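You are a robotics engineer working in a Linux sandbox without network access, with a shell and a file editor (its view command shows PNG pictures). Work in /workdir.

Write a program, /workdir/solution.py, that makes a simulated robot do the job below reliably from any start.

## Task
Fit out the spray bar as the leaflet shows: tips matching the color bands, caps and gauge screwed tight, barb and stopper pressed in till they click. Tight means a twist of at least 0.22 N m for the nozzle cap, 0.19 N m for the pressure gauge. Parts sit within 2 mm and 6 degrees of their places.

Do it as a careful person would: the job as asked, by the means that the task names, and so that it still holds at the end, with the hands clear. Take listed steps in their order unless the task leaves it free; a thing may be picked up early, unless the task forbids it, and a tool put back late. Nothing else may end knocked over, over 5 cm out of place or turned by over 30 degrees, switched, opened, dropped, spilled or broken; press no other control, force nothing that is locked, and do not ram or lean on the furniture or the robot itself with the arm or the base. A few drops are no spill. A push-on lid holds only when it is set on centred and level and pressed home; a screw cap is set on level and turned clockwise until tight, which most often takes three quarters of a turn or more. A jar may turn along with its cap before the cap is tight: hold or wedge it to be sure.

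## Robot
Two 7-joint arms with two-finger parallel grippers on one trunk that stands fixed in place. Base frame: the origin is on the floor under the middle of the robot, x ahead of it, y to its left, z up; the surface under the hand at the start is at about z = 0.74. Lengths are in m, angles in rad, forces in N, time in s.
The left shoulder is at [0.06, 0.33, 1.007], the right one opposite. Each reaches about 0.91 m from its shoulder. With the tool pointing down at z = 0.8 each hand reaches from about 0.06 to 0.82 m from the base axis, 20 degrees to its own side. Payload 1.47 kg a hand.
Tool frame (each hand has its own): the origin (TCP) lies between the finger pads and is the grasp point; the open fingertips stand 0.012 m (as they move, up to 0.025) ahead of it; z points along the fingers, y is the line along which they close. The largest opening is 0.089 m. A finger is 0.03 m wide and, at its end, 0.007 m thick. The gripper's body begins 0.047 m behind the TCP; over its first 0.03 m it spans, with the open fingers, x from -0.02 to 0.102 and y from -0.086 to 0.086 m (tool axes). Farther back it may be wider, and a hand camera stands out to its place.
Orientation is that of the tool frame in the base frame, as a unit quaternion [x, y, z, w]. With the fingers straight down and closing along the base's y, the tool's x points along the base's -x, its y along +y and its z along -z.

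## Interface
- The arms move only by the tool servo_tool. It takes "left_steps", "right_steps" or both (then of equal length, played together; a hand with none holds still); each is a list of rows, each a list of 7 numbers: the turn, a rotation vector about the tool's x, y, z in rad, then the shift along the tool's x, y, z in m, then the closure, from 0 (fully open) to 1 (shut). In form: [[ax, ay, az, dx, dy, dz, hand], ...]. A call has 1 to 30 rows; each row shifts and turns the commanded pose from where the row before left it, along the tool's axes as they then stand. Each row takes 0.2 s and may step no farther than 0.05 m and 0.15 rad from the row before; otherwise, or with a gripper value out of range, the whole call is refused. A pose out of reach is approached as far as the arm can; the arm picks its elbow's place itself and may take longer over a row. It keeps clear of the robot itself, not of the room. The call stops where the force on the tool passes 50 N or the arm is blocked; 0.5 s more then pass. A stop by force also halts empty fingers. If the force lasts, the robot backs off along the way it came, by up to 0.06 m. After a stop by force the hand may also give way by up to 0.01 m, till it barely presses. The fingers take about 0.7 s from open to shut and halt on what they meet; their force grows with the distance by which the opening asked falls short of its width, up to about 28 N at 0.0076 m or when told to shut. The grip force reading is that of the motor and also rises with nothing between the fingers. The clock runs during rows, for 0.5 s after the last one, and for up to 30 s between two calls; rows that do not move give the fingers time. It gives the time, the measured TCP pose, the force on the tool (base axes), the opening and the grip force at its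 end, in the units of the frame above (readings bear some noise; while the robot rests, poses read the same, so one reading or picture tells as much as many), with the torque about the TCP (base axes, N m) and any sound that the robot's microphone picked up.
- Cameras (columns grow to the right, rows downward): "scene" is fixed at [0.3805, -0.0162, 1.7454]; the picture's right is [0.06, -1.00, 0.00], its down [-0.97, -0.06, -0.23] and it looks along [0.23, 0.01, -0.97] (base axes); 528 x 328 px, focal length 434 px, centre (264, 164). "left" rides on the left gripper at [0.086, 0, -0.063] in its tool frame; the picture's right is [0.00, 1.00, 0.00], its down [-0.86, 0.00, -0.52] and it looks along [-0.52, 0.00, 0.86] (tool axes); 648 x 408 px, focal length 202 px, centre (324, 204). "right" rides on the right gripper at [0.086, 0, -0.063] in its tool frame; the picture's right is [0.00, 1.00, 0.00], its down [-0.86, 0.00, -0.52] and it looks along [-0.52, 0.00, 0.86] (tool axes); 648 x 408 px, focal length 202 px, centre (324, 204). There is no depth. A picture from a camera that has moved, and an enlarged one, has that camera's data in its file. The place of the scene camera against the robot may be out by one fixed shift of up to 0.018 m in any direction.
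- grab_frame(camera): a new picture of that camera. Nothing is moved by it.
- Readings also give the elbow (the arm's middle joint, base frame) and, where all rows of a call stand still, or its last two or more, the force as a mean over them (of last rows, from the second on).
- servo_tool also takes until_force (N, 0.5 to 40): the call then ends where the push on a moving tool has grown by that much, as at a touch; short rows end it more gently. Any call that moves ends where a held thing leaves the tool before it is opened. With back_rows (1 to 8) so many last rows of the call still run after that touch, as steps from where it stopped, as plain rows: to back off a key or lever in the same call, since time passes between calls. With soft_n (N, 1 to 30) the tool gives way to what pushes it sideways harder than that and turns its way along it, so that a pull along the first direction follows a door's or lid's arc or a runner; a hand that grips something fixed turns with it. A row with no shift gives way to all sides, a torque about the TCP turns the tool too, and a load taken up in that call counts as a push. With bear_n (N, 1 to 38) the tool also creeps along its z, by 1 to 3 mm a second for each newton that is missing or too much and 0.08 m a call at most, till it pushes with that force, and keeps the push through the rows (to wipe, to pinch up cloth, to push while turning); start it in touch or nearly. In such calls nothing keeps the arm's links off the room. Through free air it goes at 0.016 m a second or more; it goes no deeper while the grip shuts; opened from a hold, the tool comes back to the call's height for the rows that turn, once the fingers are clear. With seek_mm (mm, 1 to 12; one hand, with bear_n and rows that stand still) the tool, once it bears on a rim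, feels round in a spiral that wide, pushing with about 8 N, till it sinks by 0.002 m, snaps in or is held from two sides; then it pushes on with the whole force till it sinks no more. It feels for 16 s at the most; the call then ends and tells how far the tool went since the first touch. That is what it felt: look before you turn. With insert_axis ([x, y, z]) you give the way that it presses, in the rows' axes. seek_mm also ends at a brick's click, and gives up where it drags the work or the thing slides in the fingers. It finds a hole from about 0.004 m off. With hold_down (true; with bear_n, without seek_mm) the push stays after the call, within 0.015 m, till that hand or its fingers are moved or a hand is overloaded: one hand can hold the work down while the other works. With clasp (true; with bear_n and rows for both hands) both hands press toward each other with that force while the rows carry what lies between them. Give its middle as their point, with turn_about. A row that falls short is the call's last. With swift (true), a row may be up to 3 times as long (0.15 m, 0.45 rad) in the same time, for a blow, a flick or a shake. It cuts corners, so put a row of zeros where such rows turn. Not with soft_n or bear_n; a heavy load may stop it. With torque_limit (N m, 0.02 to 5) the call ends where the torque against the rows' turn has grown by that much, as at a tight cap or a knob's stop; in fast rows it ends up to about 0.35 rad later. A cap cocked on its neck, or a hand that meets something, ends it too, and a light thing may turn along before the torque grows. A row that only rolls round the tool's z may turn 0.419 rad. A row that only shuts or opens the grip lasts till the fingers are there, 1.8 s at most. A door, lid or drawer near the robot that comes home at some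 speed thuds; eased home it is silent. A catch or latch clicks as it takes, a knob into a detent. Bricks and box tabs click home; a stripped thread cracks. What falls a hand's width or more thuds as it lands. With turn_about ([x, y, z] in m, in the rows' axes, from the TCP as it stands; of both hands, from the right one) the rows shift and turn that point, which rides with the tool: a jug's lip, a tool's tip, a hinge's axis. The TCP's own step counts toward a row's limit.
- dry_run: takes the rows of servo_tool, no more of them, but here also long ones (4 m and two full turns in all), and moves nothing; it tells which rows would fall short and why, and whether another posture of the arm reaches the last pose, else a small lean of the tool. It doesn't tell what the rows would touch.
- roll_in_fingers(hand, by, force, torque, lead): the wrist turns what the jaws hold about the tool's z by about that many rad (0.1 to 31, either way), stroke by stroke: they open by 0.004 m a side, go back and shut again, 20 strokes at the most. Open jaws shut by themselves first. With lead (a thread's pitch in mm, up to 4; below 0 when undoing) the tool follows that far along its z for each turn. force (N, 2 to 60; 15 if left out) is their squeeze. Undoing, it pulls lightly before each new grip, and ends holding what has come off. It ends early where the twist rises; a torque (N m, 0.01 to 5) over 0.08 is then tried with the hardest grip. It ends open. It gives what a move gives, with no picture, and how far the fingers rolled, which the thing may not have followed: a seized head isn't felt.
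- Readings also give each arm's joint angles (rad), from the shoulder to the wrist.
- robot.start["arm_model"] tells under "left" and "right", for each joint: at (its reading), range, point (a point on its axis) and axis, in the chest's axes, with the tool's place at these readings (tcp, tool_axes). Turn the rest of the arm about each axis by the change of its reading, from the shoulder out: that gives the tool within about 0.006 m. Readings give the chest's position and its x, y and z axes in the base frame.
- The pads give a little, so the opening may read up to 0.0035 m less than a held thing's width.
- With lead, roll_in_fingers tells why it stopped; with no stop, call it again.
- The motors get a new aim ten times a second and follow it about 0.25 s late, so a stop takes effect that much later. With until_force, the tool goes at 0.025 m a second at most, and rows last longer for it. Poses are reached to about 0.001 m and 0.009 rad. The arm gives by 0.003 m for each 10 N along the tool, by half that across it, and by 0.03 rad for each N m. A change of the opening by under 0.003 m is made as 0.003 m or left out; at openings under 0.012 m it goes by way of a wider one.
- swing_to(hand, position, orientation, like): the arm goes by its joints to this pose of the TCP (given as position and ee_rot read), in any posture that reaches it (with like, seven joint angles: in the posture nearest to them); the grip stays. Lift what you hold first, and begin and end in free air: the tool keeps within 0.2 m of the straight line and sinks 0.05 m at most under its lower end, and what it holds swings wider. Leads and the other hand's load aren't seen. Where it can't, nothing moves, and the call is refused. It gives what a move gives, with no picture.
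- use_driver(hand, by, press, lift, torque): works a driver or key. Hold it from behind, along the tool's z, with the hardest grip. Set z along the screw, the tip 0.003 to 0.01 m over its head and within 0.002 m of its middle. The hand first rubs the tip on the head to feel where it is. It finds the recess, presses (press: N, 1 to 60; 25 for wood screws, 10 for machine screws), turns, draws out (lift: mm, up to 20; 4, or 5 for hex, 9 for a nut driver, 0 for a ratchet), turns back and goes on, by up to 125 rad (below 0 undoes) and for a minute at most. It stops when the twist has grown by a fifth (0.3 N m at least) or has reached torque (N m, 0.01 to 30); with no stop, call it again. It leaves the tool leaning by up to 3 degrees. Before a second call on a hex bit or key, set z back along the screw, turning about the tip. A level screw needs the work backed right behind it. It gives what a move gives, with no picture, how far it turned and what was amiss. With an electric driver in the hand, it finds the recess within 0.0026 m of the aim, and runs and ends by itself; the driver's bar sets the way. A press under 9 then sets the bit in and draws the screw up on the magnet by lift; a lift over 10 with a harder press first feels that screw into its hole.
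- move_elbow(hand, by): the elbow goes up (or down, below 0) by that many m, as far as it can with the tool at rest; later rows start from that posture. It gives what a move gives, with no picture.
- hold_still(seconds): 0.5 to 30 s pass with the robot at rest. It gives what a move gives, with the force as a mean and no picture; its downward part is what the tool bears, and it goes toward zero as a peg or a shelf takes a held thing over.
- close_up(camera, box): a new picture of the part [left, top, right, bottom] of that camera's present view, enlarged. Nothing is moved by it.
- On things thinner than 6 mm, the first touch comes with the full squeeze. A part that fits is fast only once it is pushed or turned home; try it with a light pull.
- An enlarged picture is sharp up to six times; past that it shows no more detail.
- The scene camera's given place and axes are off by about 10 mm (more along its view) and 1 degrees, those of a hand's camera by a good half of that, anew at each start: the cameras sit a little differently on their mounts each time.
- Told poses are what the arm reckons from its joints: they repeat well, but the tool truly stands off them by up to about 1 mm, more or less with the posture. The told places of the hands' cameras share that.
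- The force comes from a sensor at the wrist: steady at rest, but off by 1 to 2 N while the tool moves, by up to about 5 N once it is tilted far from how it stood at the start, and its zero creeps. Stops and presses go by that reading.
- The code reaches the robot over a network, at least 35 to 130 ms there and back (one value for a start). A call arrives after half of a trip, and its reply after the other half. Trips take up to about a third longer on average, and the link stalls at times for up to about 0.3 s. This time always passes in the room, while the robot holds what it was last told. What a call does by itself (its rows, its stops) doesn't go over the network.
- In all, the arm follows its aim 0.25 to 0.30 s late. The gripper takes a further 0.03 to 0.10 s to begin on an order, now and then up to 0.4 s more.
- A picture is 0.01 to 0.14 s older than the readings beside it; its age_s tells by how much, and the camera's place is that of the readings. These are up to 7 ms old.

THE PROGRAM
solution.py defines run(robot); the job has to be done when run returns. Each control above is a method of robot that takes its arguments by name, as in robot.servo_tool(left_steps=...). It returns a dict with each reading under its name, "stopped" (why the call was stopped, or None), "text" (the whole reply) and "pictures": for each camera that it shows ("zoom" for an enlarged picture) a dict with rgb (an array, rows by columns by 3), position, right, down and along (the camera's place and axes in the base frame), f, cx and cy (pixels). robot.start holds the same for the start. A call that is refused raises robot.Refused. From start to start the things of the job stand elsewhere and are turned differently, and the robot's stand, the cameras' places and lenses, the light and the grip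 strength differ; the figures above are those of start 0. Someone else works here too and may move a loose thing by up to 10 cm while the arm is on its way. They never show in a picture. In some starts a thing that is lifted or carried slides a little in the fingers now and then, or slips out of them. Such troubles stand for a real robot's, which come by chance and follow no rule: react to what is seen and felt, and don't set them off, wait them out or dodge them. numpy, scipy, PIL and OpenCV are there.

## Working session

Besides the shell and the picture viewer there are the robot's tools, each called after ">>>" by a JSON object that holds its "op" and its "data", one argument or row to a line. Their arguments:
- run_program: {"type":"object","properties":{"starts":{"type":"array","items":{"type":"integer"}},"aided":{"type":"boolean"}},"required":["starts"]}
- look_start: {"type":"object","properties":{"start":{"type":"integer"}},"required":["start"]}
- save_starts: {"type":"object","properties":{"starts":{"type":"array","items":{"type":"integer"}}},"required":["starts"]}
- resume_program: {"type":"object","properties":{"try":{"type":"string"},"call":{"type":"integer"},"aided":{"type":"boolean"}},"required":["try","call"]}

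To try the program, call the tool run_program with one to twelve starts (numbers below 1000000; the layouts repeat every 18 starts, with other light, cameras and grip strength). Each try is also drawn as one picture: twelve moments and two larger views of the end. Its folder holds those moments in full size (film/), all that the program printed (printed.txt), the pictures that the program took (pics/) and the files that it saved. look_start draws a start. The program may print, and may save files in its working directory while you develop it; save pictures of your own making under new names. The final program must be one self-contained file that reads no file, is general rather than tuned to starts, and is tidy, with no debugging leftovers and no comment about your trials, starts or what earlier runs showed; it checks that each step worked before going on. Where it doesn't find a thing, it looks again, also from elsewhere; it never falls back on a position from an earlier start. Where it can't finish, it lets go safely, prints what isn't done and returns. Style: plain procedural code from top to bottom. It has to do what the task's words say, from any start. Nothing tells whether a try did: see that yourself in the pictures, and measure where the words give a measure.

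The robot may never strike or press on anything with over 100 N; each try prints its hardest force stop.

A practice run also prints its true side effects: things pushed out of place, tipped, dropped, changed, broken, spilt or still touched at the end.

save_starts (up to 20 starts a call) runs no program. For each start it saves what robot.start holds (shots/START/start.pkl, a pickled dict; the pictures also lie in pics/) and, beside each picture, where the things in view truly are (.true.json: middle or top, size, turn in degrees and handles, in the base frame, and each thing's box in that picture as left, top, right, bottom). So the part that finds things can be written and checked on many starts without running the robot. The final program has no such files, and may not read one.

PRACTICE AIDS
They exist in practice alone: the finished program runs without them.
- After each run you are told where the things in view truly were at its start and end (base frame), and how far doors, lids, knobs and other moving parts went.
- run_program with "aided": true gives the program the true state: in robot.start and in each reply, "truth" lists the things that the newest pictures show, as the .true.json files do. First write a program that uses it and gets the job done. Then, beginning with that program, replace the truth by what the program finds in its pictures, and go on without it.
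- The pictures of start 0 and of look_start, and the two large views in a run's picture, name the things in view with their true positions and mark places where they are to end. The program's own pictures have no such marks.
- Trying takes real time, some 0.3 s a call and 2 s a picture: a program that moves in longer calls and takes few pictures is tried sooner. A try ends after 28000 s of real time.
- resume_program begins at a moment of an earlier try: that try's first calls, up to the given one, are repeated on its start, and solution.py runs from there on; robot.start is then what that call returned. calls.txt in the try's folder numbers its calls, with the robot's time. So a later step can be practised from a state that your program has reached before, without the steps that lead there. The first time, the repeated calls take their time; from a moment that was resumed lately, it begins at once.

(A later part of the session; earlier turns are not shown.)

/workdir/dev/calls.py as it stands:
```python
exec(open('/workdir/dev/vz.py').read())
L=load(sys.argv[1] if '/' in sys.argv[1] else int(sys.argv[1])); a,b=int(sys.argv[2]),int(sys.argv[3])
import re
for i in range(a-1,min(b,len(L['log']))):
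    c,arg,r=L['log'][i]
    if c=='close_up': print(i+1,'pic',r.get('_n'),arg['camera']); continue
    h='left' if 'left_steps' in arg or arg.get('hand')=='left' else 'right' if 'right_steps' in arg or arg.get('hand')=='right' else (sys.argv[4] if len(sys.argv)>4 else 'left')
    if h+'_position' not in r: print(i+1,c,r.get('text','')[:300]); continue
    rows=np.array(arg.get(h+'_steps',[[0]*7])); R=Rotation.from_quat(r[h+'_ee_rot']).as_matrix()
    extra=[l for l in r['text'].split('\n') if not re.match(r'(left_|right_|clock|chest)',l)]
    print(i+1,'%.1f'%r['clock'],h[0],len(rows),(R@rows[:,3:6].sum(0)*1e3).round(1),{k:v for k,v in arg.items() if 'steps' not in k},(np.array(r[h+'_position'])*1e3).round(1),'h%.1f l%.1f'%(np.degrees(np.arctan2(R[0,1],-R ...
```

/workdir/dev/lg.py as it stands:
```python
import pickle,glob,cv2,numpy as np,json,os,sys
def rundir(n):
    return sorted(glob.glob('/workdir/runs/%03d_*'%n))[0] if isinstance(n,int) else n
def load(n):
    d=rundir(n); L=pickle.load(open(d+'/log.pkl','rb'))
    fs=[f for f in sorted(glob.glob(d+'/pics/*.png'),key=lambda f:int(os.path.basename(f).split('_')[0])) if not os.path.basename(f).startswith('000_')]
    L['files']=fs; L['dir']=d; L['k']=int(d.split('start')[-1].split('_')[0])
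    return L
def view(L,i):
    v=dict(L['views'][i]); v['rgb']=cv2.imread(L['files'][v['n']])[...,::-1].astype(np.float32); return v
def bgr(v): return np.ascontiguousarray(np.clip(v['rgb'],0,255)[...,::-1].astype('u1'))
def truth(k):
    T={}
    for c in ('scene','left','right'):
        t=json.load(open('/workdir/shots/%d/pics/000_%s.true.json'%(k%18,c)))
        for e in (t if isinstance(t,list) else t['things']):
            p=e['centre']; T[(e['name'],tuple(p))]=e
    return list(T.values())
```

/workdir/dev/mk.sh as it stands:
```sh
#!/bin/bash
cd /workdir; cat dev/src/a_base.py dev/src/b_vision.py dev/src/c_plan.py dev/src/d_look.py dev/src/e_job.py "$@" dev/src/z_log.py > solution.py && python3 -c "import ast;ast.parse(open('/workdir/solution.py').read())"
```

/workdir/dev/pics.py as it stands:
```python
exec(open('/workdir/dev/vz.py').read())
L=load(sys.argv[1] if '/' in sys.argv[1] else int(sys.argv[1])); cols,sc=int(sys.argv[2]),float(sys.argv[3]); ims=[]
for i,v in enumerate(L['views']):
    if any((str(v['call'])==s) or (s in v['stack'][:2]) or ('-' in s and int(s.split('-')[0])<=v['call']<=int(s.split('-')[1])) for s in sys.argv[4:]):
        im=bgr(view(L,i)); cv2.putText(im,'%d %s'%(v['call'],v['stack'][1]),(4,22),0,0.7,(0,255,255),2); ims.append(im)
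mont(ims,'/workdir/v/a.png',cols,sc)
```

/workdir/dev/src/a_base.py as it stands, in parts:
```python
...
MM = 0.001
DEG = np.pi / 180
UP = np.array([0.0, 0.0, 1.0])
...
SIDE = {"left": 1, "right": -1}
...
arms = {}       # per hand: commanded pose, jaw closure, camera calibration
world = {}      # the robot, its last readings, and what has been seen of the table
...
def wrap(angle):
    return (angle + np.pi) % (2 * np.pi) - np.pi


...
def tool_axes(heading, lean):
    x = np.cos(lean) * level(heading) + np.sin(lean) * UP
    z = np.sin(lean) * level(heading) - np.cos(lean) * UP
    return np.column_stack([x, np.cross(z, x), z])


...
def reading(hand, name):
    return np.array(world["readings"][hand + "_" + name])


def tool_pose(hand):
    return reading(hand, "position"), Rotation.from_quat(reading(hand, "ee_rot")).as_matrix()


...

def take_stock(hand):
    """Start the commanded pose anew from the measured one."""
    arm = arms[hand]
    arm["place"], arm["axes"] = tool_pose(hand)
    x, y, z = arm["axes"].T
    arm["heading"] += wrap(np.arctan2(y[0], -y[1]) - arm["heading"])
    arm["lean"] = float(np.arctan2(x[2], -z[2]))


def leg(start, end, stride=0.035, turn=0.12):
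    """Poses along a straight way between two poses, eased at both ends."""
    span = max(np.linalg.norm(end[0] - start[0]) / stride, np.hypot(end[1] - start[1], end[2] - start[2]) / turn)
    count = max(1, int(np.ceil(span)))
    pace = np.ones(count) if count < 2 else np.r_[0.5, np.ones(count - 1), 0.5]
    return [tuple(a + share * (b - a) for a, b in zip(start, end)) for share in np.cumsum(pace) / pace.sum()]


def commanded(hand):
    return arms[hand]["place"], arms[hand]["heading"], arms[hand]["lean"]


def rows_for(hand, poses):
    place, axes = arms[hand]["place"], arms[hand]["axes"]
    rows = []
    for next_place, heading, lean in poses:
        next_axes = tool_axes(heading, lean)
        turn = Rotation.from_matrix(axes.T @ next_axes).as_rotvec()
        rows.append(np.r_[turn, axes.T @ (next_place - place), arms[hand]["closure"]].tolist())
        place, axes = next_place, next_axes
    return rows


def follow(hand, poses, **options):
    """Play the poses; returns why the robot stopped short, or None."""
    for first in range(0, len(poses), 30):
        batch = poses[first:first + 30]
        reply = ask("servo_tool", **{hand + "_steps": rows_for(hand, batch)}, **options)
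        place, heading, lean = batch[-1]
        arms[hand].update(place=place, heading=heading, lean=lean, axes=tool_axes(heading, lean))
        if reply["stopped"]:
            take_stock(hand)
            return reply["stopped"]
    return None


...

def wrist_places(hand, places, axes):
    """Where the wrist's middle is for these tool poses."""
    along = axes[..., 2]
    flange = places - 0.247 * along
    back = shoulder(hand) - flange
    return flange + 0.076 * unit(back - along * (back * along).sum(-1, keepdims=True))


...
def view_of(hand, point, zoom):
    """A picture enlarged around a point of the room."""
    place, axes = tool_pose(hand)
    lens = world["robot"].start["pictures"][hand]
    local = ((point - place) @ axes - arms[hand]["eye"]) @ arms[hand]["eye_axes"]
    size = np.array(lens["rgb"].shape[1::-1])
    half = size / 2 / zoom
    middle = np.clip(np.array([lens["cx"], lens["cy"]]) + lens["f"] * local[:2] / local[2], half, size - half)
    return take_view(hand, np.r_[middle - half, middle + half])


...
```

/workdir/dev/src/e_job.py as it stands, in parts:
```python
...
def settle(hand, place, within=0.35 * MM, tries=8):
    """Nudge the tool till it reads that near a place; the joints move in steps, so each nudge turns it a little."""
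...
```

```bash
cd /workdir; ls runs runs/011_start0 runs/011_start0/film; python3 dev/calls.py 11 1 400 | cut -c1-260 | tail -90
```

```text
runs:
002_start0
003_start0
004_start0
005_start9
006_start9
007_start9
008_start9
009_start8
010_start1
010_start11
010_start12
010_start2
010_start3
010_start8
011_start0

runs/011_start0:
calls.txt
film
film.png
log.pkl
pics
printed.txt
solution.py

runs/011_start0/film:
00_0s.png
01_23s.png
02_34s.png
03_54s.png
04_66s.png
05_85s.png
06_104s.png
07_126s.png
08_142s.png
09_170s.png
10_195s.png
11_227s.png
53 pic 17 right
54 86.6 r 1 [0. 0. 0.] {} [696.3  89.5 855.1] h29.9 l32.8 F [-0.3, 0.0, 0.2] Tz 0.0 w24.4 0.1 right joints allow a turn about the tool's z of: [3.491, -3.665]
55 89.0 r 8 [-34.6 -20.1  30. ] {} [661.1  68.4 885.4] h30.1 l32.6 F [-0.1, -0.1, 0.6] Tz 0.01 w24.4 0.1 right joints allow a turn about the tool's z of: [3.665, -3.665]
56 pic 18 right
57 95.3 r 25 [-414.3 -407.   186. ] {} [ 422.8 -501.5 1002.3] h-19.8 l10.0 F [-0.1, 0.3, 0.2] Tz 0.01 w24.4 0.1 right joints allow a turn about the tool's z of: [3.142, -3.84]
58 96.3 r 2 [-2.8  1.5 -2.3] {} [ 420.5 -500.2 1000. ] h-19.9 l9.9 F [0.2, -0.2, 0.6] Tz 0.01 w24.4 0.1 right joints allow a turn about the tool's z of: [3.142, -3.84]
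59 99.9 l 14 [  -4.5 -321.9  -87.1] {} [524.3 189.8 910.7] h-16.8 l14.0 F [-0.2, 0.0, 0.4] Tz 0.01 w88.8 0.0 left joints allow a turn about the tool's z of: [2.967, -2.967]
60 pic 19 left
61 104.0 l 14 [-195.8  253.3   93.3] {} [ 419.9  499.9 1000.3] h20.0 l9.8 F [0.2, 0.1, 0.0] Tz -0.01 w88.8 0.0 left joints allow a turn about the tool's z of: [3.84, -3.316]
62 109.8 r 26 [-285.7  576.4  -49. ] {} [588.5 170.2 910.2] h59.8 l29.7 F [0.1, -0.2, 0.2] Tz 0.03 w24.4 0.0 right joints allow a turn about the tool's z of: [4.014, -3.142]
63 114.1 r 18 [ -0.3   0.2 -88.9] {'until_force': 5.0} [588.3 169.7 820.8] h59.9 l30.0 F [0.0, -0.4, 0.1] Tz 0.04 w24.4 0.0 right joints allow a turn about the tool's z of: [4.014, -3.316]
64 pic 20 right
65 115.3 r 2 [-0.4  0.7 -5. ] {'until_force': 5.0} [588.2 170.5 815.7] h59.8 l30.0 F [-0.1, -0.2, 0.1] Tz 0.02 w24.4 0.1 right joints allow a turn about the tool's z of: [4.014, -3.316]
66 118.0 r 10 [ -0.1   0.1 -33.1] {'until_force': 5.0} [587.7 170.7 782.1] h59.8 l30.0 F [0.3, -0.4, 0.3] Tz 0.05 w24.4 0.1 right joints allow a turn about the tool's z of: [4.189, -3.316]
67 118.8 r 1 [0. 0. 0.] {} [587.7 170.7 782.2] h60.5 l29.9 F [0.0, -0.2, 0.2] Tz 0.02 w24.4 0.0 right joints allow a turn about the tool's z of: [4.189, -3.316]
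68 119.7 r 1 [ 0.5 -0.   0.4] {} [588.3 170.9 783.3] h59.9 l30.0 F [-0.1, -0.3, 0.1] Tz 0.03 w24.4 0.1 right joints allow a turn about the tool's z of: [4.189, -3.316]
69 120.7 r 1 [0. 0. 0.] {} [588.3 170.9 783.2] h59.8 l30.0 F [0.0, -0.2, 0.4] Tz 0.03 w18.2 8.2 right joints allow a turn about the tool's z of: [4.189, -3.316]
70 122.5 r 6 [ 0.1  0.  20. ] {} [587.9 170.7 802.3] h59.9 l30.0 F [-0.1, -0.3, -0.1] Tz 0.02 w18.2 7.7 right joints allow a turn about the tool's z of: [4.014, -3.316]
71 125.8 r 13 [  55.3 -112.8  106.4] {} [675.4  77.4 908.7] h30.2 l29.8 F [-0.2, -0.1, 0.3] Tz 0.02 w18.2 8.1 right joints allow a turn about the tool's z of: [3.491, -3.665]
72 128.4 r 10 [ -0.2   0.2 -49.8] {'until_force': 5.0} [674.6  77.2 859.1] h30.3 l29.9 F [0.0, -0.2, 0.3] Tz 0.03 w18.2 8.5 right joints allow a turn about the tool's z of: [3.665, -3.665]
73 pic 21 right
74 pic 22 right
75 130.4 r 5 [23.2 13.6  1.6] {} [697.5  90.8 860.1] h30.3 l29.2 F [0.0, -0.3, 0.3] Tz 0.04 w18.2 7.7 right joints allow a turn about the tool's z of: [3.491, -3.491]
76 132.2 r 6 [-0. -0. -9.] {'until_force': 5.0} [697.4  91.3 851.1] h30.3 l29.2 F [0.0, -0.6, 0.3] Tz 0.05 w18.2 7.9 right joints allow a turn about the tool's z of: [3.491, -3.491]
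77 133.1 r 1 [0. 0. 0.] {} [697.5  91.2 851.6] h30.3 l29.2 F [-0.1, -0.4, 0.2] Tz 0.04 w18.2 7.9 right joints allow a turn about the tool's z of: [3.491, -3.491]
78 134.0 r 1 [ 0.6 -0.1  0.6] {} [698.6  91.  852.4] h29.8 l29.3 F [-0.3, -0.4, 0.4] Tz 0.03 w18.2 7.6 right joints allow a turn about the tool's z of: [3.491, -3.491]
79 135.3 r 3 [-0.6  0.1 -2. ] {'until_force': 4} [697.6  90.8 850.2] h29.8 l29.3 F [0.0, -0.3, 0.3] Tz 0.04 w18.2 7.4 right joints allow a turn about the tool's z of: [3.491, -3.491]
80 136.2 r 1 [0. 0. 0.] {} [697.8  90.7 850.4] h30.2 l29.2 F [-0.2, -0.2, 0.2] Tz 0.02 w18.2 7.7 right joints allow a turn about the tool's z of: [3.491, -3.491]
81 137.1 r 1 [0.4 0.2 0.5] {} [698.   91.3 850.4] h29.8 l29.3 F [0.1, 0.2, 0.6] Tz 0.01 w18.2 7.4 right joints allow a turn about the tool's z of: [3.491, -3.491]
82 138.0 r 1 [-0.4 -0.2 -0.5] {} [697.3  91.2 850.1] h29.8 l29.3 F [0.1, -0.3, 0.2] Tz 0.04 w18.2 7.4 right joints allow a turn about the tool's z of: [3.491, -3.491]
83 138.8 r 1 [ 0.7 -0.1  0.6] {} [698.5  90.7 850.9] h29.7 l29.3 F [0.1, -0.5, 0.3] Tz 0.05 w18.2 7.8 right joints allow a turn about the tool's z of: [3.491, -3.491]
84 pic 23 right
85 140.0 r 1 [0. 0. 0.] {} [698.2  90.5 851. ] h30.1 l29.3 F [-0.3, -0.3, 0.4] Tz 0.02 w24.4 0.1 right joints allow a turn about the tool's z of: [3.491, -3.491]
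86 142.4 r 9 [-34.4 -20.1  30.2] {} [663.   70.8 880.9] h30.2 l29.4 F [0.0, -0.3, 0.4] Tz 0.04 w24.4 0.1 right joints allow a turn about the tool's z of: [3.665, -3.665]
87 pic 24 right
88 145.2 r 8 [-93.1  -1.1  41.2] {} [563.5  73.5 909.2] h38.7 l13.8 F [0.0, -0.2, 0.6] Tz 0.02 w24.4 0.1 right joints allow a turn about the tool's z of: [3.665, -3.142]
89 pic 25 right
90 147.5 r 5 [51.  40.9 11.6] {} [616.5 114.7 909.4] h40.0 l29.8 F [-0.4, 0.0, 0.1] Tz 0.0 w18.5 0.1 right joints allow a turn about the tool's z of: [3.665, -3.491]
91 151.7 r 18 [ -0.5   0.3 -89. ] {'until_force': 5.0} [615.4 114.1 818.9] h40.0 l29.9 F [-0.1, -0.3, 0.5] Tz 0.03 w18.5 0.1 right joints allow a turn about the tool's z of: [3.84, -3.665]
92 pic 26 right
93 152.9 r 2 [ 0.5  2.4 -5. ] {'until_force': 5.0} [616.7 116.9 814.7] h40.0 l29.9 F [-0.4, -0.2, 0.2] Tz 0.02 w18.5 0.0 right joints allow a turn about the tool's z of: [3.84, -3.665]
94 156.2 r 13 [ -0.2   0.1 -41. ] {'until_force': 5.0} [615.8 117.  773.5] h40.0 l29.9 F [-0.2, 0.3, 0.6] Tz -0.01 w18.5 0.1 right joints allow a turn about the tool's z of: [3.84, -3.665]
95 157.0 r 1 [0. 0. 0.] {} [615.8 117.  773.6] h40.0 l29.9 F [-0.1, -0.1, 0.3] Tz 0.02 w18.5 0.0 right joints allow a turn about the tool's z of: [3.84, -3.665]
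96 157.8 r 1 [ 0.7 -0.   0.7] {} [617.  117.  774.9] h40.0 l29.9 F [-0.2, -0.5, 0.3] Tz 0.03 w18.5 0.1 right joints allow a turn about the tool's z of: [3.84, -3.665]
97 159.3 r 1 [0. 0. 0.] {} [616.8 117.  774.6] h40.0 l30.0 F [-0.1, -0.3, 0.3] Tz 0.03 w12.9 27.9 right joints allow a turn about the tool's z of: [3.84, -3.665]
98 161.1 r 6 [ 0.1 -0.  20. ] {} [616.6 116.9 794.9] h40.0 l30.0 F [0.0, -0.2, -0.1] Tz 0.03 w12.9 27.9 right joints allow a turn about the tool's z of: [3.84, -3.665]
99 163.8 r 10 [ 53.3 -45.5 113.9] {} [674.1  76.9 908.6] h30.2 l29.8 F [-0.3, -0.4, 0.4] Tz 0.03 w12.9 28.4 right joints allow a turn about the tool's z of: [3.491, -3.665]
100 166.2 r 9 [ -0.2   0.1 -43.4] {'until_force': 5.0} [674.2  77.  864.7] h30.2 l29.8 F [-0.2, -0.6, 0.4] Tz 0.04 w12.9 27.9 right joints allow a turn about the tool's z of: [3.665, -3.665]
101 pic 27 right
102 pic 28 right
103 168.2 r 5 [21.9 12.7  0.7] {} [696.5  90.2 865.8] h30.2 l31.6 F [-0.3, -0.6, 0.3] Tz 0.05 w12.9 28.0 right joints allow a turn about the tool's z of: [3.491, -3.665]
104 170.0 r 6 [-0. -0. -9.] {'until_force': 5.0} [696.5  89.9 856.8] h30.2 l31.6 F [-0.1, -0.3, 0.2] Tz 0.03 w12.9 27.8 right joints allow a turn about the tool's z of: [3.491, -3.665]
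105 170.8 r 1 [0. 0. 0.] {} [696.5  89.6 856.8] h30.1 l31.5 F [0.0, -0.7, 0.6] Tz 0.05 w12.9 28.0 right joints allow a turn about the tool's z of: [3.491, -3.665]
106 171.7 r 1 [0.2 0.2 0.8] {} [696.7  89.8 858.1] h30.2 l31.6 F [0.1, -0.2, 0.3] Tz 0.03 w12.9 28.1 right joints allow a turn about the tool's z of: [3.491, -3.665]
107 173.5 r 10 [-0.3 -0.2 -9.8] {'until_force': 4} [696.5  90.1 855.5] h29.9 l31.6 F [0.5, 0.1, 0.7] Tz 0.03 w12.9 27.7 right joints allow a turn about the tool's z of: [3.491, -3.665] stopped in row 6 (right hand): the force on the tool changed by as much as 
108 pic 29 right
109 174.7 r 1 [0. 0. 0.] {} [696.5  90.1 855.3] h29.9 l31.6 F [-0.3, -0.3, 0.2] Tz 0.03 w18.5 0.0 right joints allow a turn about the tool's z of: [3.491, -3.665]
110 176.9 r 8 [-34.7 -20.   29.9] {} [661.3  70.2 885.3] h29.9 l31.7 F [0.0, -0.5, 0.2] Tz 0.05 w18.5 0.1 right joints allow a turn about the tool's z of: [3.665, -3.665]
111 pic 30 right
112 182.9 r 23 [-418.3 -406.   181.7] {} [ 419.3 -500.8  998.7] h-20.0 l9.8 F [0.1, -0.1, 0.3] Tz 0.01 w18.5 0.0 right joints allow a turn about the tool's z of: [2.967, -3.84]
113 187.5 l 19 [ -19.1 -460.   -83.3] {} [596.2  61.7 912.1] h-26.7 l14.1 F [0.0, 0.2, -0.1] Tz -0.01 w88.8 0.0 left joints allow a turn about the tool's z of: [3.665, -3.665]
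114 pic 31 left
115 190.6 l 7 [ 61.8 -13.3  -2.8] {} [653.3  32.8 912.3] h-0.1 l9.8 F [-0.1, 0.0, -0.1] Tz 0.0 w39.6 0.1 left joints allow a turn about the tool's z of: [3.84, -2.967]
116 195.1 l 19 [ -0.4  -0.7 -91.6] {'until_force': 5.0} [653.6  32.1 822.1] h-0.4 l9.8 F [-0.4, -0.1, 0.1] Tz 0.01 w39.6 0.1 left joints allow a turn about the tool's z of: [4.014, -2.967]
117 pic 32 left
118 196.3 l 2 [-0.4  0.3 -5. ] {'until_force': 5.0} [653.6  32.4 817.1] h-0.3 l9.8 F [-0.5, -0.2, 0.4] Tz 0.01 w39.6 0.2 left joints allow a turn about the tool's z of: [4.014, -2.967]
119 199.7 l 14 [ -0.2  -0.3 -45.4] {'until_force': 5.0} [653.2  32.1 772.4] h-0.4 l9.8 F [-0.4, -0.2, 0.2] Tz 0.01 w39.6 0.0 left joints allow a turn about the tool's z of: [4.014, -2.967]
120 200.5 l 1 [0. 0. 0.] {} [653.3  32.1 772.4] h0.2 l9.9 F [-0.2, -0.3, 0.3] Tz 0.01 w39.6 0.0 left joints allow a turn about the tool's z of: [4.014, -2.967]
121 201.4 l 1 [-0.   0.8 -2.2] {} [652.9  33.2 769.7] h-0.4 l10.4 F [-0.3, -0.1, 0.1] Tz 0.0 w39.6 0.2 left joints allow a turn about the tool's z of: [4.014, -2.967]
122 202.2 l 1 [ 0.1 -0.8  2.2] {} [653.3  32.2 772.3] h-0.4 l9.9 F [-0.1, 0.3, 0.0] Tz -0.01 w39.6 0.0 left joints allow a turn about the tool's z of: [4.014, -2.967]
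123 203.1 l 1 [-0.   0.8 -2.2] {} [653.   33.  770.3] h0.1 l10.4 F [-0.4, 0.0, 0.2] Tz 0.01 w39.6 0.1 left joints allow a turn about the tool's z of: [4.014, -2.967]
124 204.1 l 1 [0. 0. 0.] {} [653.1  33.1 770.5] h0.1 l10.4 F [-0.3, -0.1, 0.8] Tz 0.01 w34.0 27.2 left joints allow a turn about the tool's z of: [4.014, -2.967]
125 205.9 l 6 [-0.1  0.1 20. ] {} [653.6  33.4 790.2] h0.2 l10.4 F [-0.5, -0.3, -0.5] Tz 0.01 w34.0 28.3 left joints allow a turn about the tool's z of: [4.014, -2.967]
126 209.4 l 14 [  1.3  33.9 123.9] {} [667.4  64.1 913.2] h39.9 l10.1 F [-0.5, 0.4, 0.3] Tz -0.02 w34.0 28.1 left joints allow a turn about the tool's z of: [4.538, -2.094]
127 210.4 l 2 [ 0.3  1.1 -3.2] {} [668.7  65.5 910.3] h39.8 l10.4 F [-0.2, 0.4, 0.6] Tz -0.02 w34.0 27.9 left joints allow a turn about the tool's z of: [4.538, -2.094]
128 213.1 l 10 [ -0.1   0.1 -47.5] {'until_force': 5.0} [668.3  65.2 862.3] h39.7 l10.4 F [-0.8, 0.6, 0.5] Tz -0.03 w34.0 28.5 left joints allow a turn about the tool's z of: [4.538, -2.269]
129 pic 33 left
130 pic 34 left
131 215.6 l 8 [26.3 21.8 10.7] {} [694.   87.  873.2] h39.8 l9.8 F [-0.4, -0.3, -0.3] Tz -0.01 w34.0 27.9 left joints allow a turn about the tool's z of: [4.538, -2.269]
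132 217.8 l 8 [  0.1   0.  -19. ] {'until_force': 5.0} [694.7  87.  856. ] h39.8 l9.8 F [-0.6, 0.2, 2.8] Tz -0.02 w34.0 27.6 left joints allow a turn about the tool's z of: [4.538, -2.269]
133 218.7 l 1 [0. 0. 0.] {} [695.   86.8 855.9] h40.3 l9.9 F [-0.5, 0.4, 3.2] Tz -0.01 w34.0 27.9 left joints allow a turn about the tool's z of: [4.538, -2.269]
134 219.5 l 1 [-0.6  0.1 -0.9] {} [694.5  86.9 855.8] h39.9 l10.2 F [0.3, 0.2, 4.0] Tz 0.0 w34.0 27.9 left joints allow a turn about the tool's z of: [4.538, -2.269]
135 220.4 l 1 [ 0.6 -0.1  0.9] {} [695.1  86.7 855.8] h39.8 l9.8 F [-0.5, 0.2, 3.8] Tz -0.01 w34.0 27.8 left joints allow a turn about the tool's z of: [4.538, -2.269]
136 221.2 l 1 [-0.6  0.2 -0.9] {} [694.7  86.8 855.8] h40.3 l9.9 F [0.7, -0.5, 2.9] Tz -0.03 w34.0 27.5 left joints allow a turn about the tool's z of: [4.538, -2.269]
137 222.1 l 1 [ 0.6 -0.2  0.9] {} [694.9  86.8 855.8] h39.9 l9.9 F [-0.6, -0.3, 3.0] Tz -0.01 w34.0 27.8 left joints allow a turn about the tool's z of: [4.538, -2.269]
138 223.0 l 1 [-0.5  0.1 -0.9] {} [694.9  86.8 855.8] h40.4 l9.7 F [1.3, -0.1, 2.6] Tz -0.02 w34.0 28.4 left joints allow a turn about the tool's z of: [4.538, -2.269]
139 223.8 l 1 [ 0.5 -0.1  0.9] {} [694.7  86.7 855.7] h39.9 l10.2 F [-0.7, -0.3, 3.5] Tz -0.03 w34.0 27.9 left joints allow a turn about the tool's z of: [4.538, -2.269]
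140 224.7 l 1 [-0.4  0.2 -0.8] {} [694.6  86.9 855.8] h39.9 l9.9 F [1.3, -0.8, 2.7] Tz -0.02 w34.0 28.1 left joints allow a turn about the tool's z of: [4.538, -2.269]
141 226.4 l 19 [  0.6  -0.1 -18.2] {'until_force': 4} [694.4  86.9 855.8] h39.9 l9.9 F [0.6, 0.8, 1.4] Tz -0.03 w34.0 27.9 left joints allow a turn about the tool's z of: [4.538, -2.269] stopped in row 6 (left hand): the force on the tool changed by as much as
142 pic 35 left
```

View /workdir/start0/pics/000_scene.png

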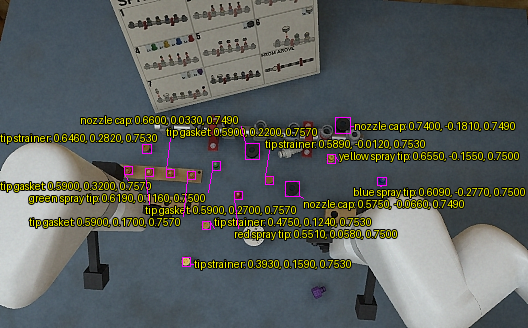

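```bash
cd /workdir; python3 dev/pics.py 11 3 0.9 73-111; cat runs/011_start0/printed.txt | tail -40
```

```text
left_wrist_force: [-0.2, -0.4, 0.1]
left_wrist_torque: [0.06, -0.01, 0.01]
left_gripper_width: 0.0888
left_g
  100 60 PLAN gasket [589.03, 169.92, 755.0] right 5.37 [60.0, 30.0, 30.0, 30.0] -1.05 0.0
  114 64 hover gasket [-0.36, 0.69, 0.0] 0.98
  118 66 down False [-0.97, 0.09, -0.9] [0.3, -0.4, 0.3]
  121 69 shut 18.2 8.2 [0.0, -0.2, 0.4]
  128 73 held gasket [-0.26, -0.01, 1.61] -0.6 0.98 18.2
  128 74 port nozzle [0.58, -0.03, 0.0] 0.55 [-0.13, -0.45, -3.53]
  134 78 near False [-0.07, -0.01, 2.6]
  139 83 in False [-0.18, -0.29, 1.1] [0.1, -0.5, 0.3] 
  145 89 PLAN green tip [616.69, 114.57, 740.0] right 1.44 [40.0, 30.0, 30.0, 30.0] 6.0 0.0
  152 92 hover green tip [0.53, 2.38, 0.0] 0.92
  156 94 down False [-1.42, 0.04, -1.5] [-0.2, 0.3, 0.6]
  159 97 shut 12.9 27.9 [-0.1, -0.3, 0.3]
  166 101 held green tip [-0.02, -0.06, 0.75] 1.81 0.91 12.9
  166 102 port nozzle [0.19, 0.35, 0.0] 0.9 [-0.06, -0.49, -3.88]
  172 106 near False [-0.3, -0.18, 2.77]
  174 107 in True [-0.53, 0.17, 0.17] [0.5, 0.1, 0.7] clock: 173.5
left_position: [0.4198, 0.4999, 1.0]
left_ee_rot: [0.981, 0.173, 0.085, -0.012]
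left_wrist_force: [-0.4, 0.0, 0.4]
left_wrist_torque: [0.01, -0.04, -0.01]
left_gripper_width: 0.0888
left_
  188 114 PLAN cap [659.62, 33.41, 740.0] left 3.02 [0.0, 10.0, -20.0, 10.0] 1.6 -6.0
  195 117 hover cap [-0.43, 0.36, -0.0] 0.73
  200 119 down False [0.01, -1.67, 4.4] [-0.4, -0.2, 0.2]
  204 124 shut 34.0 27.2 [-0.3, -0.1, 0.8]
  213 129 held cap [-0.07, -0.07, 0.5] -0.81 0.76 34.0
  213 130 port nozzle [1.3, 0.02, 0.0] 0.56 [0.39, 0.23, 4.55]
  225 140 near False [0.91, -0.06, 4.74]
  226 141 in True [0.79, -0.09, 4.75] [0.6, 0.8, 1.4] clock: 226.4
left_position: [0.6944, 0.0869, 0.8558]
left_ee_rot: [0.937, 0.34, 0.082, -0.028]
left_wrist_force: [0.6, 0.8, 1.4]
left_wrist_torque: [-0.07, -0.08, -0.03]
left_gripper_width: 0.034
left
```

View /workdir/v/a.png

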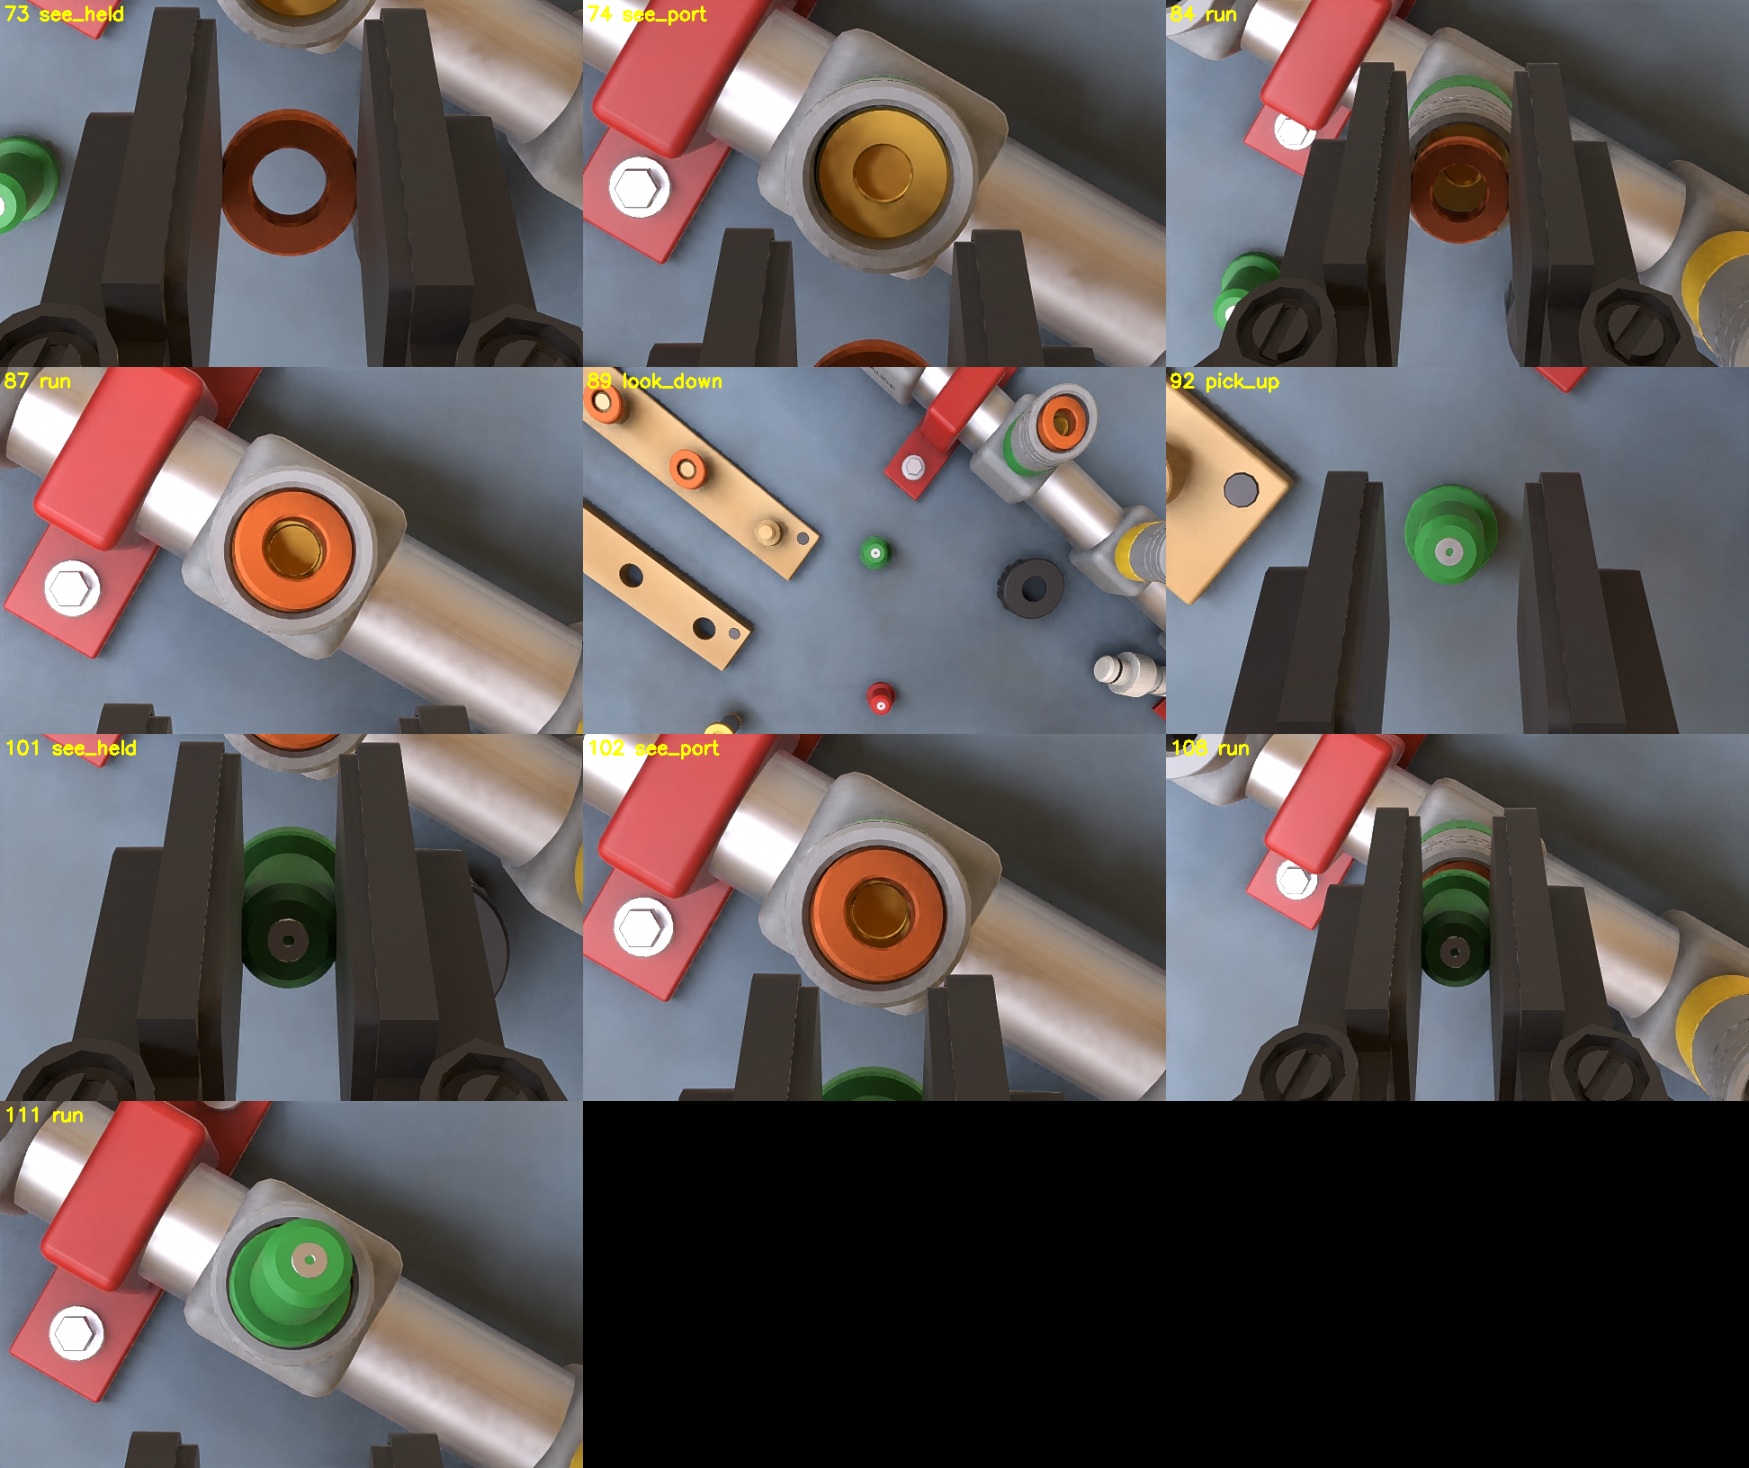

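```bash
cd /workdir; nproc; free -g | head -2; python3 - <<'E'
import re
p='dev/src/a_base.py'; s=open(p).read()
a=s.index('def take_stock(hand):'); b=s.index('def leg(')
s=s[:a]+'''def take_stock(hand):
    """Take the measured pose as the one that the tool is aimed at."""
    arm = arms[hand]
    arm["place"], arm["axes"] = tool_pose(hand)
    x, y, z = arm["axes"].T
    heading = arm["aim"][1] + wrap(np.arctan2(y[0], -y[1]) - arm["aim"][1])
    arm["aim"] = arm["place"], heading, float(np.arctan2(x[2], -z[2]))


'''+s[b:]
a=s.index('def commanded(hand):'); b=s.index('def rows_for(')
s=s[:a]+'''def aim(hand):
    return arms[hand]["aim"]


'''+s[b:]
a=s.index('def follow('); b=s.index('def wrist_places(')
s=s[:a]+'''def follow(hand, poses, free=True, **options):
    """Play the poses; returns why the robot stopped short, or None.

    Rows are steps from the robot's own aim, which is not told.  While the tool is free, each
    measured pose improves the estimate of it.
    """
    arm = arms[hand]
    for first in range(0, len(poses), 30):
        batch = poses[first:first + 30]
        reply = ask("servo_tool", **{hand + "_steps": rows_for(hand, batch)}, **options)
        place, axes = batch[-1][0], tool_axes(*batch[-1][1:])
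        trust = free * min(1.0, 0.4 + np.linalg.norm(place - arm["place"]) / 0.3)
        measured, measured_axes = tool_pose(hand)
        turn = Rotation.from_matrix(axes.T @ measured_axes).as_rotvec()
        arm.update(aim=batch[-1], place=place + trust * (measured - place),
                   axes=axes @ Rotation.from_rotvec(0.4 * free * turn).as_matrix())
        if reply["stopped"] or "bear_n" in options:
            take_stock(hand)
        if reply["stopped"]:
            return reply["stopped"]
    return None


def off_pose(hand):
    """Whether the tool stands clearly off its aim."""
    place, axes = tool_pose(hand)
    turn = Rotation.from_matrix(axes.T @ tool_axes(*aim(hand)[1:])).magnitude()
    return np.linalg.norm(place - aim(hand)[0]) > 5 * MM or turn > 2 * DEG


'''+s[b:]
s=s.replace('commanded(hand)','aim(hand)')
s=s.replace('''    lens = world["robot"].start["pictures"][hand]
''','''    lens = arms[hand]["lens"]
''').replace('''    size = np.array(lens["rgb"].shape[1::-1])
    half = size / 2 / zoom
    middle = np.clip(np.array([lens["cx"], lens["cy"]]) + lens["f"] * local[:2] / local[2], half, size - half)''','''    half = lens["size"] / 2 / zoom
    middle = np.clip(lens["centre"] + lens["f"] * local[:2] / local[2], half, lens["size"] - half)''')
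open(p,'w').write(s)
p='dev/src/e_job.py'; s=open(p).read(); s=s.replace('commanded(hand)','aim(hand)'); open(p,'w').write(s)
E
cat > dev/src/z_log.py <<'E'


# ================= DEV ONLY =================
import pickle as _pk, time as _time, traceback as _tb, base64 as _b64, zlib as _zl, copy as _cp
_LOG=[]; _VIEWS=[]; _NP=[0]; _NOTES=[]; _CHK={}
def note(*a):
    print('%4.0f'%world['readings']['clock'],len(_LOG),*[np.round(x,2).tolist() if isinstance(x,(float,np.ndarray,np.floating)) else x for x in a])
def checkpoint(**extra):
    _CHK[len(_LOG)]=_pk.dumps(({k:v for k,v in world.items() if k not in('robot','readings','grips','skins')},arms,extra))
def restore(robot):
    w,a,extra=_pk.loads(_zl.decompress(_b64.b64decode(_STATE)))
    world.update(w); arms.update(a); world.update(robot=robot,readings=robot.start)
    return extra
_ask=ask
def ask(control, **a):
    try: r=_ask(control, **a)
    except Exception as e:
        _LOG.append((control,a,{'text':'REFUSED '+str(e),'_pics':{}})); raise
    rec={k:v for k,v in r.items() if k not in('pictures',)}
    rec['_pics']={c:{k:v for k,v in p.items() if k!='rgb'} for c,p in (r.get('pictures') or {}).items()}
    if rec['_pics']: rec['_n']=_NP[0]; _NP[0]+=1
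    _LOG.append((control,a,rec)); return r
_take_view=take_view
def take_view(hand, box):
    v=_take_view(hand, box)
    import sys
    f=sys._getframe(1); names=[]
    while f and len(names)<4: names.append(f.f_code.co_name); f=f.f_back
    v['n']=_NP[0]-1
    _VIEWS.append(dict({k:x for k,x in v.items() if k!='rgb'},call=len(_LOG),stack=names))
    return v
def _dump(robot):
    st={k:v for k,v in robot.start.items() if k!='pictures'}
    st['pictures']={c:{k:v for k,v in p.items() if k!='rgb'} for c,p in (robot.start.get('pictures') or {}).items()}
    _pk.dump(dict(log=_LOG,views=_VIEWS,start=st,notes=_NOTES,arms=arms,chk=_CHK),open('log.pkl','wb'))
_run=run
def run(robot):
    try: _run(robot)
    except Exception: print(_tb.format_exc())
    finally: _dump(robot)
E
cat > dev/st11.py <<'E'
exec(open('/workdir/dev/vz.py').read())
import base64,zlib
L=load(11); w=L['notes'][0]; a=L['arms']
for h in a:
    p=L['start']['pictures'][h]; a[h]['lens']=dict(f=p['f'],centre=np.array([p['cx'],p['cy']]),size=np.array([648,408]))
    a[h]['aim']=(a[h]['place'],a[h].pop('heading'),a[h].pop('lean'))
open('/workdir/dev/state.py','w').write('\n_STATE=%r\n'%base64.b64encode(zlib.compress(pickle.dumps((w,a,{})))))
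print(w.keys(), [ (p['kind'],p['foot'].round(4)) for p in w['ports']])
E
python3 dev/st11.py; head -30 runs/011_start0/calls.txt | cut -c1-150; sed -n 104,108p runs/011_start0/calls.txt | cut -c1-200
cat > dev/x2.py <<'E'

def run(robot):
    restore(robot); hand='right'
    for h in SIDE: take_stock(h)
    arms[hand]['closure']=1.0
    A,hd,ln=aim(hand); hd,ln=30*DEG,30*DEG
    A=A+np.array([0.3,0.2,0])*MM
    down=(tool_axes(hd,ln).T@-UP).tolist()
    for off in [(0,0),(0.8,0),(-0.8,0),(0,0.8),(0,-0.8),(1.6,0),(-1.6,0),(0,1.6),(0,-1.6),(3,0),(0,3),(0,0)]:
        P=A+np.r_[off,0]*MM
        follow(hand,[(np.r_[aim(hand)[0][:2],A[2]],hd,ln),(P,hd,ln)]); settle(hand,P)
        p0=tool_pose(hand)[0]; f0=reading(hand,'wrist_force')
        s=follow(hand,[aim(hand)]*12,bear_n=6,insert_axis=down,hold_down=True)
        note(off,(p0-A)/MM,(tool_pose(hand)[0]-A)/MM,reading(hand,'wrist_force')-f0,reading(hand,'wrist_torque'),s and s[:80])
    print(world['readings']['text'][-600:])
    view_of(hand,world['ports'][2]['foot'],5)
E
dev/mk.sh dev/state.py dev/x2.py
```

```text
2
               total        used        free      shared  buff/cache   available
Mem:               3           0           3           0           0           3
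dict_keys(['at work', 'leaflet', 'racks', 'bar', 'ports', 'parts']) [('inlet', array([0.698, 0.234, 0.801])), ('gauge port', array([0.698, 0.164, 0.801])), ('nozzle', array([0.6981, 0.0907, 0.82  ])), ('nozzle', array([0.698, 0.014, 0.82 ])), ('nozzle', array([ 0.698, -0.061,  0.82 ])), ('nozzle', array([ 0.698, -0.136,  0.82 ])), ('flush port', array([ 0.698, -0.206,  0.801]))]
1 6.6 s servo_tool
2 8.9 s servo_tool
3 15.5 s servo_tool
4 16.9 s servo_tool
5 18.4 s servo_tool
6 18.5 s close_up
7 19.9 s servo_tool
8 20.0 s close_up
9 20.1 s close_up
10 22.7 s servo_tool
11 22.8 s close_up
12 25.8 s servo_tool
13 25.9 s close_up
14 29.2 s servo_tool
15 31.4 s servo_tool
16 32.6 s servo_tool
17 32.7 s close_up
18 34.2 s servo_tool
19 34.3 s close_up
20 34.4 s close_up
21 36.9 s servo_tool
22 37.0 s close_up
23 40.0 s servo_tool
24 40.1 s close_up
25 43.2 s servo_tool
26 43.3 s close_up
27 46.4 s servo_tool
28 46.5 s close_up
29 48.9 s servo_tool
30 49.0 s close_up
104 170.0 s servo_tool
105 170.8 s servo_tool
106 171.7 s servo_tool
107 173.5 s servo_tool
108 173.6 s close_up
```

>>> {"op": "resume_program", "data": {
  "try": "011_start0",
  "call": 106
}}

```text
start 0: the program ran to its end; ended at 266 s after 73 calls; force stops 0; side effects: bar tip green is still touched; picture: runs/012_start0/film.png
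truly, at the start (base frame, m): tip strainer middle [0.646, 0.282, 0.753], turned 162.0 degrees; tip gasket middle [0.59, 0.32, 0.757], turned -90.0 degrees; green spray tip middle [0.619, 0.116, 0.75], turned -31.0 degrees; tip strainer middle [0.475, 0.124, 0.753], turned 178.0 degrees; tip gasket middle [0.59, 0.27, 0.757], turned -90.0 degrees; yellow spray tip middle [0.655, -0.155, 0.75], turned -9.0 degrees; tip strainer middle [0.589, -0.012, 0.753], turned 110.0 degrees; tip gasket middle [0.59, 0.22, 0.757], turned -90.0 degrees; blue spray tip middle [0.609, -0.277, 0.75], turned -86.0 degrees; tip strainer middle [0.393, 0.159, 0.753], turned 21.0 degrees; tip gasket middle [0.59, 0.17, 0.757], turned -90.0 degrees; red spray tip middle [0.551, 0.058, 0.75], turned 166.0 degrees; nozzle cap middle [0.575, -0.066, 0.749], turned -137.0 degrees; nozzle cap middle [0.66, 0.033, 0.749], turned -124.0 degrees; nozzle cap middle [0.74, -0.181, 0.749], turned -105.0 degrees; nozzle cap middle [0.414, -0.31, 0.749], turned 156.0 degrees
truly, at the end (base frame, m): tip strainer middle [0.646, 0.282, 0.753], turned 162.0 degrees; tip gasket middle [0.59, 0.32, 0.757], turned -90.0 degrees; green spray tip middle [0.7, 0.09, 0.827], turned -44.0 degrees; tip strainer middle [0.475, 0.124, 0.753], turned 178.0 degrees; tip gasket middle [0.59, 0.27, 0.757], turned -90.0 degrees; yellow spray tip middle [0.655, -0.155, 0.75], turned -9.0 degrees; tip strainer middle [0.7, 0.09, 0.8], turned 152.0 degrees; tip gasket middle [0.59, 0.22, 0.757], turned -90.0 degrees; blue spray tip middle [0.609, -0.277, 0.75], turned -86.0 degrees; tip strainer middle [0.393, 0.159, 0.753], turned 21.0 degrees; tip gasket middle [0.7, 0.09, 0.815], turned -123.0 degrees; red spray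 tip middle [0.551, 0.058, 0.75], turned 166.0 degrees; nozzle cap middle [0.575, -0.066, 0.749], turned -137.0 degrees; nozzle cap middle [0.66, 0.033, 0.749], turned -124.0 degrees; nozzle cap middle [0.74, -0.181, 0.749], turned -105.0 degrees; nozzle cap middle [0.414, -0.31, 0.749], turned 156.0 degrees
 176 2 (0, 0) [0.1, -0.2, 0.0] [-0.1, 0.5, -4.3] [-1.8, -0.2, 5.0] [0.05, 0.06, 0.03] None
 185 8 (0.8, 0) [0.3, -0.1, -0.3] [0.8, 0.5, -5.2] [-1.9, -0.6, 5.4] [0.03, 0.1, 0.04] None
 192 14 (-0.8, 0) [-1.0, -0.3, -0.3] [0.5, -0.4, -5.3] [-0.5, -1.0, 5.2] [0.03, 0.03, 0.04] None
 202 23 (0, 0.8) [0.1, 0.3, 0.4] [1.0, 0.2, -5.3] [-1.5, -1.5, 6.7] [0.01, 0.08, 0.03] None
 210 29 (0, -0.8) [-0.2, -0.9, 0.5] [1.1, -0.1, -5.5] [-0.6, -0.3, 5.3] [0.01, 0.04, 0.04] None
 216 33 (1.6, 0) [1.4, -0.3, 0.1] [2.1, 0.0, -5.5] [-3.5, -1.6, 5.5] [-0.01, 0.06, 0.02] None
 224 39 (-1.6, 0) [-1.9, 0.2, 0.2] [-0.4, 0.2, -4.2] [-0.2, 0.5, 5.0] [0.06, 0.05, 0.01] None
 234 46 (0, 1.6) [-0.1, 2.0, -0.5] [1.6, 0.7, -6.8] [-0.9, -1.6, 5.4] [0.0, 0.03, 0.04] None
 242 53 (0, -1.6) [-0.4, -2.0, -0.6] [0.9, -0.1, -7.1] [-0.5, 0.4, 6.1] [0.01, 0.04, 0.01] None
 248 57 (3, 0) [3.0, 0.3, 0.5] [3.0, 1.5, -4.5] [-1.3, -1.4, 6.4] [0.03, 0.01, 0.03] None
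 258 66 (0, 3) [-0.2, 3.1, 0.5] [1.0, 3.7, -4.2] [-0.5, -0.1, 5.7] [0.07, 0.01, 0.03] None
 266 72 (0, 0) [0.3, 0.0, 0.1] [1.0, 0.0, -6.8] [-0.5, -0.5, 5.3] [-0.01, 0.05, 0.02] None
_elbow: [-0.0199, 0.3579, 1.292]
right_position: [0.6978, 0.0902, 0.8511]
right_ee_rot: [0.932, 0.249, 0.254, -0.069]
right_wrist_force: [-0.7, -0.9, 5.4]
right_mean force: [-0.9, -0.92, 4.65]
right_still pressing with: 6
right_wrist_torque: [-0.01, 0.05, 0.02]
right_gripper_width: 0.0129
right_grasp_force: 27.6
right_joint angles: [0.883, 0.881, -0.401, 1.351, 0.508, 0.457, -0.222]
right_elbow: [0.2391, -0.144, 1.156]
right joints allow a turn about the tool's z of: [3.491, -3.665]
chest position: [-0.0001, -0.0001, 1.007]
chest axes: [[1.0, 0.0, 0.0001], [0.0, 1.0, 0.0], [-0.0001, 0.0, 1.0]]
```

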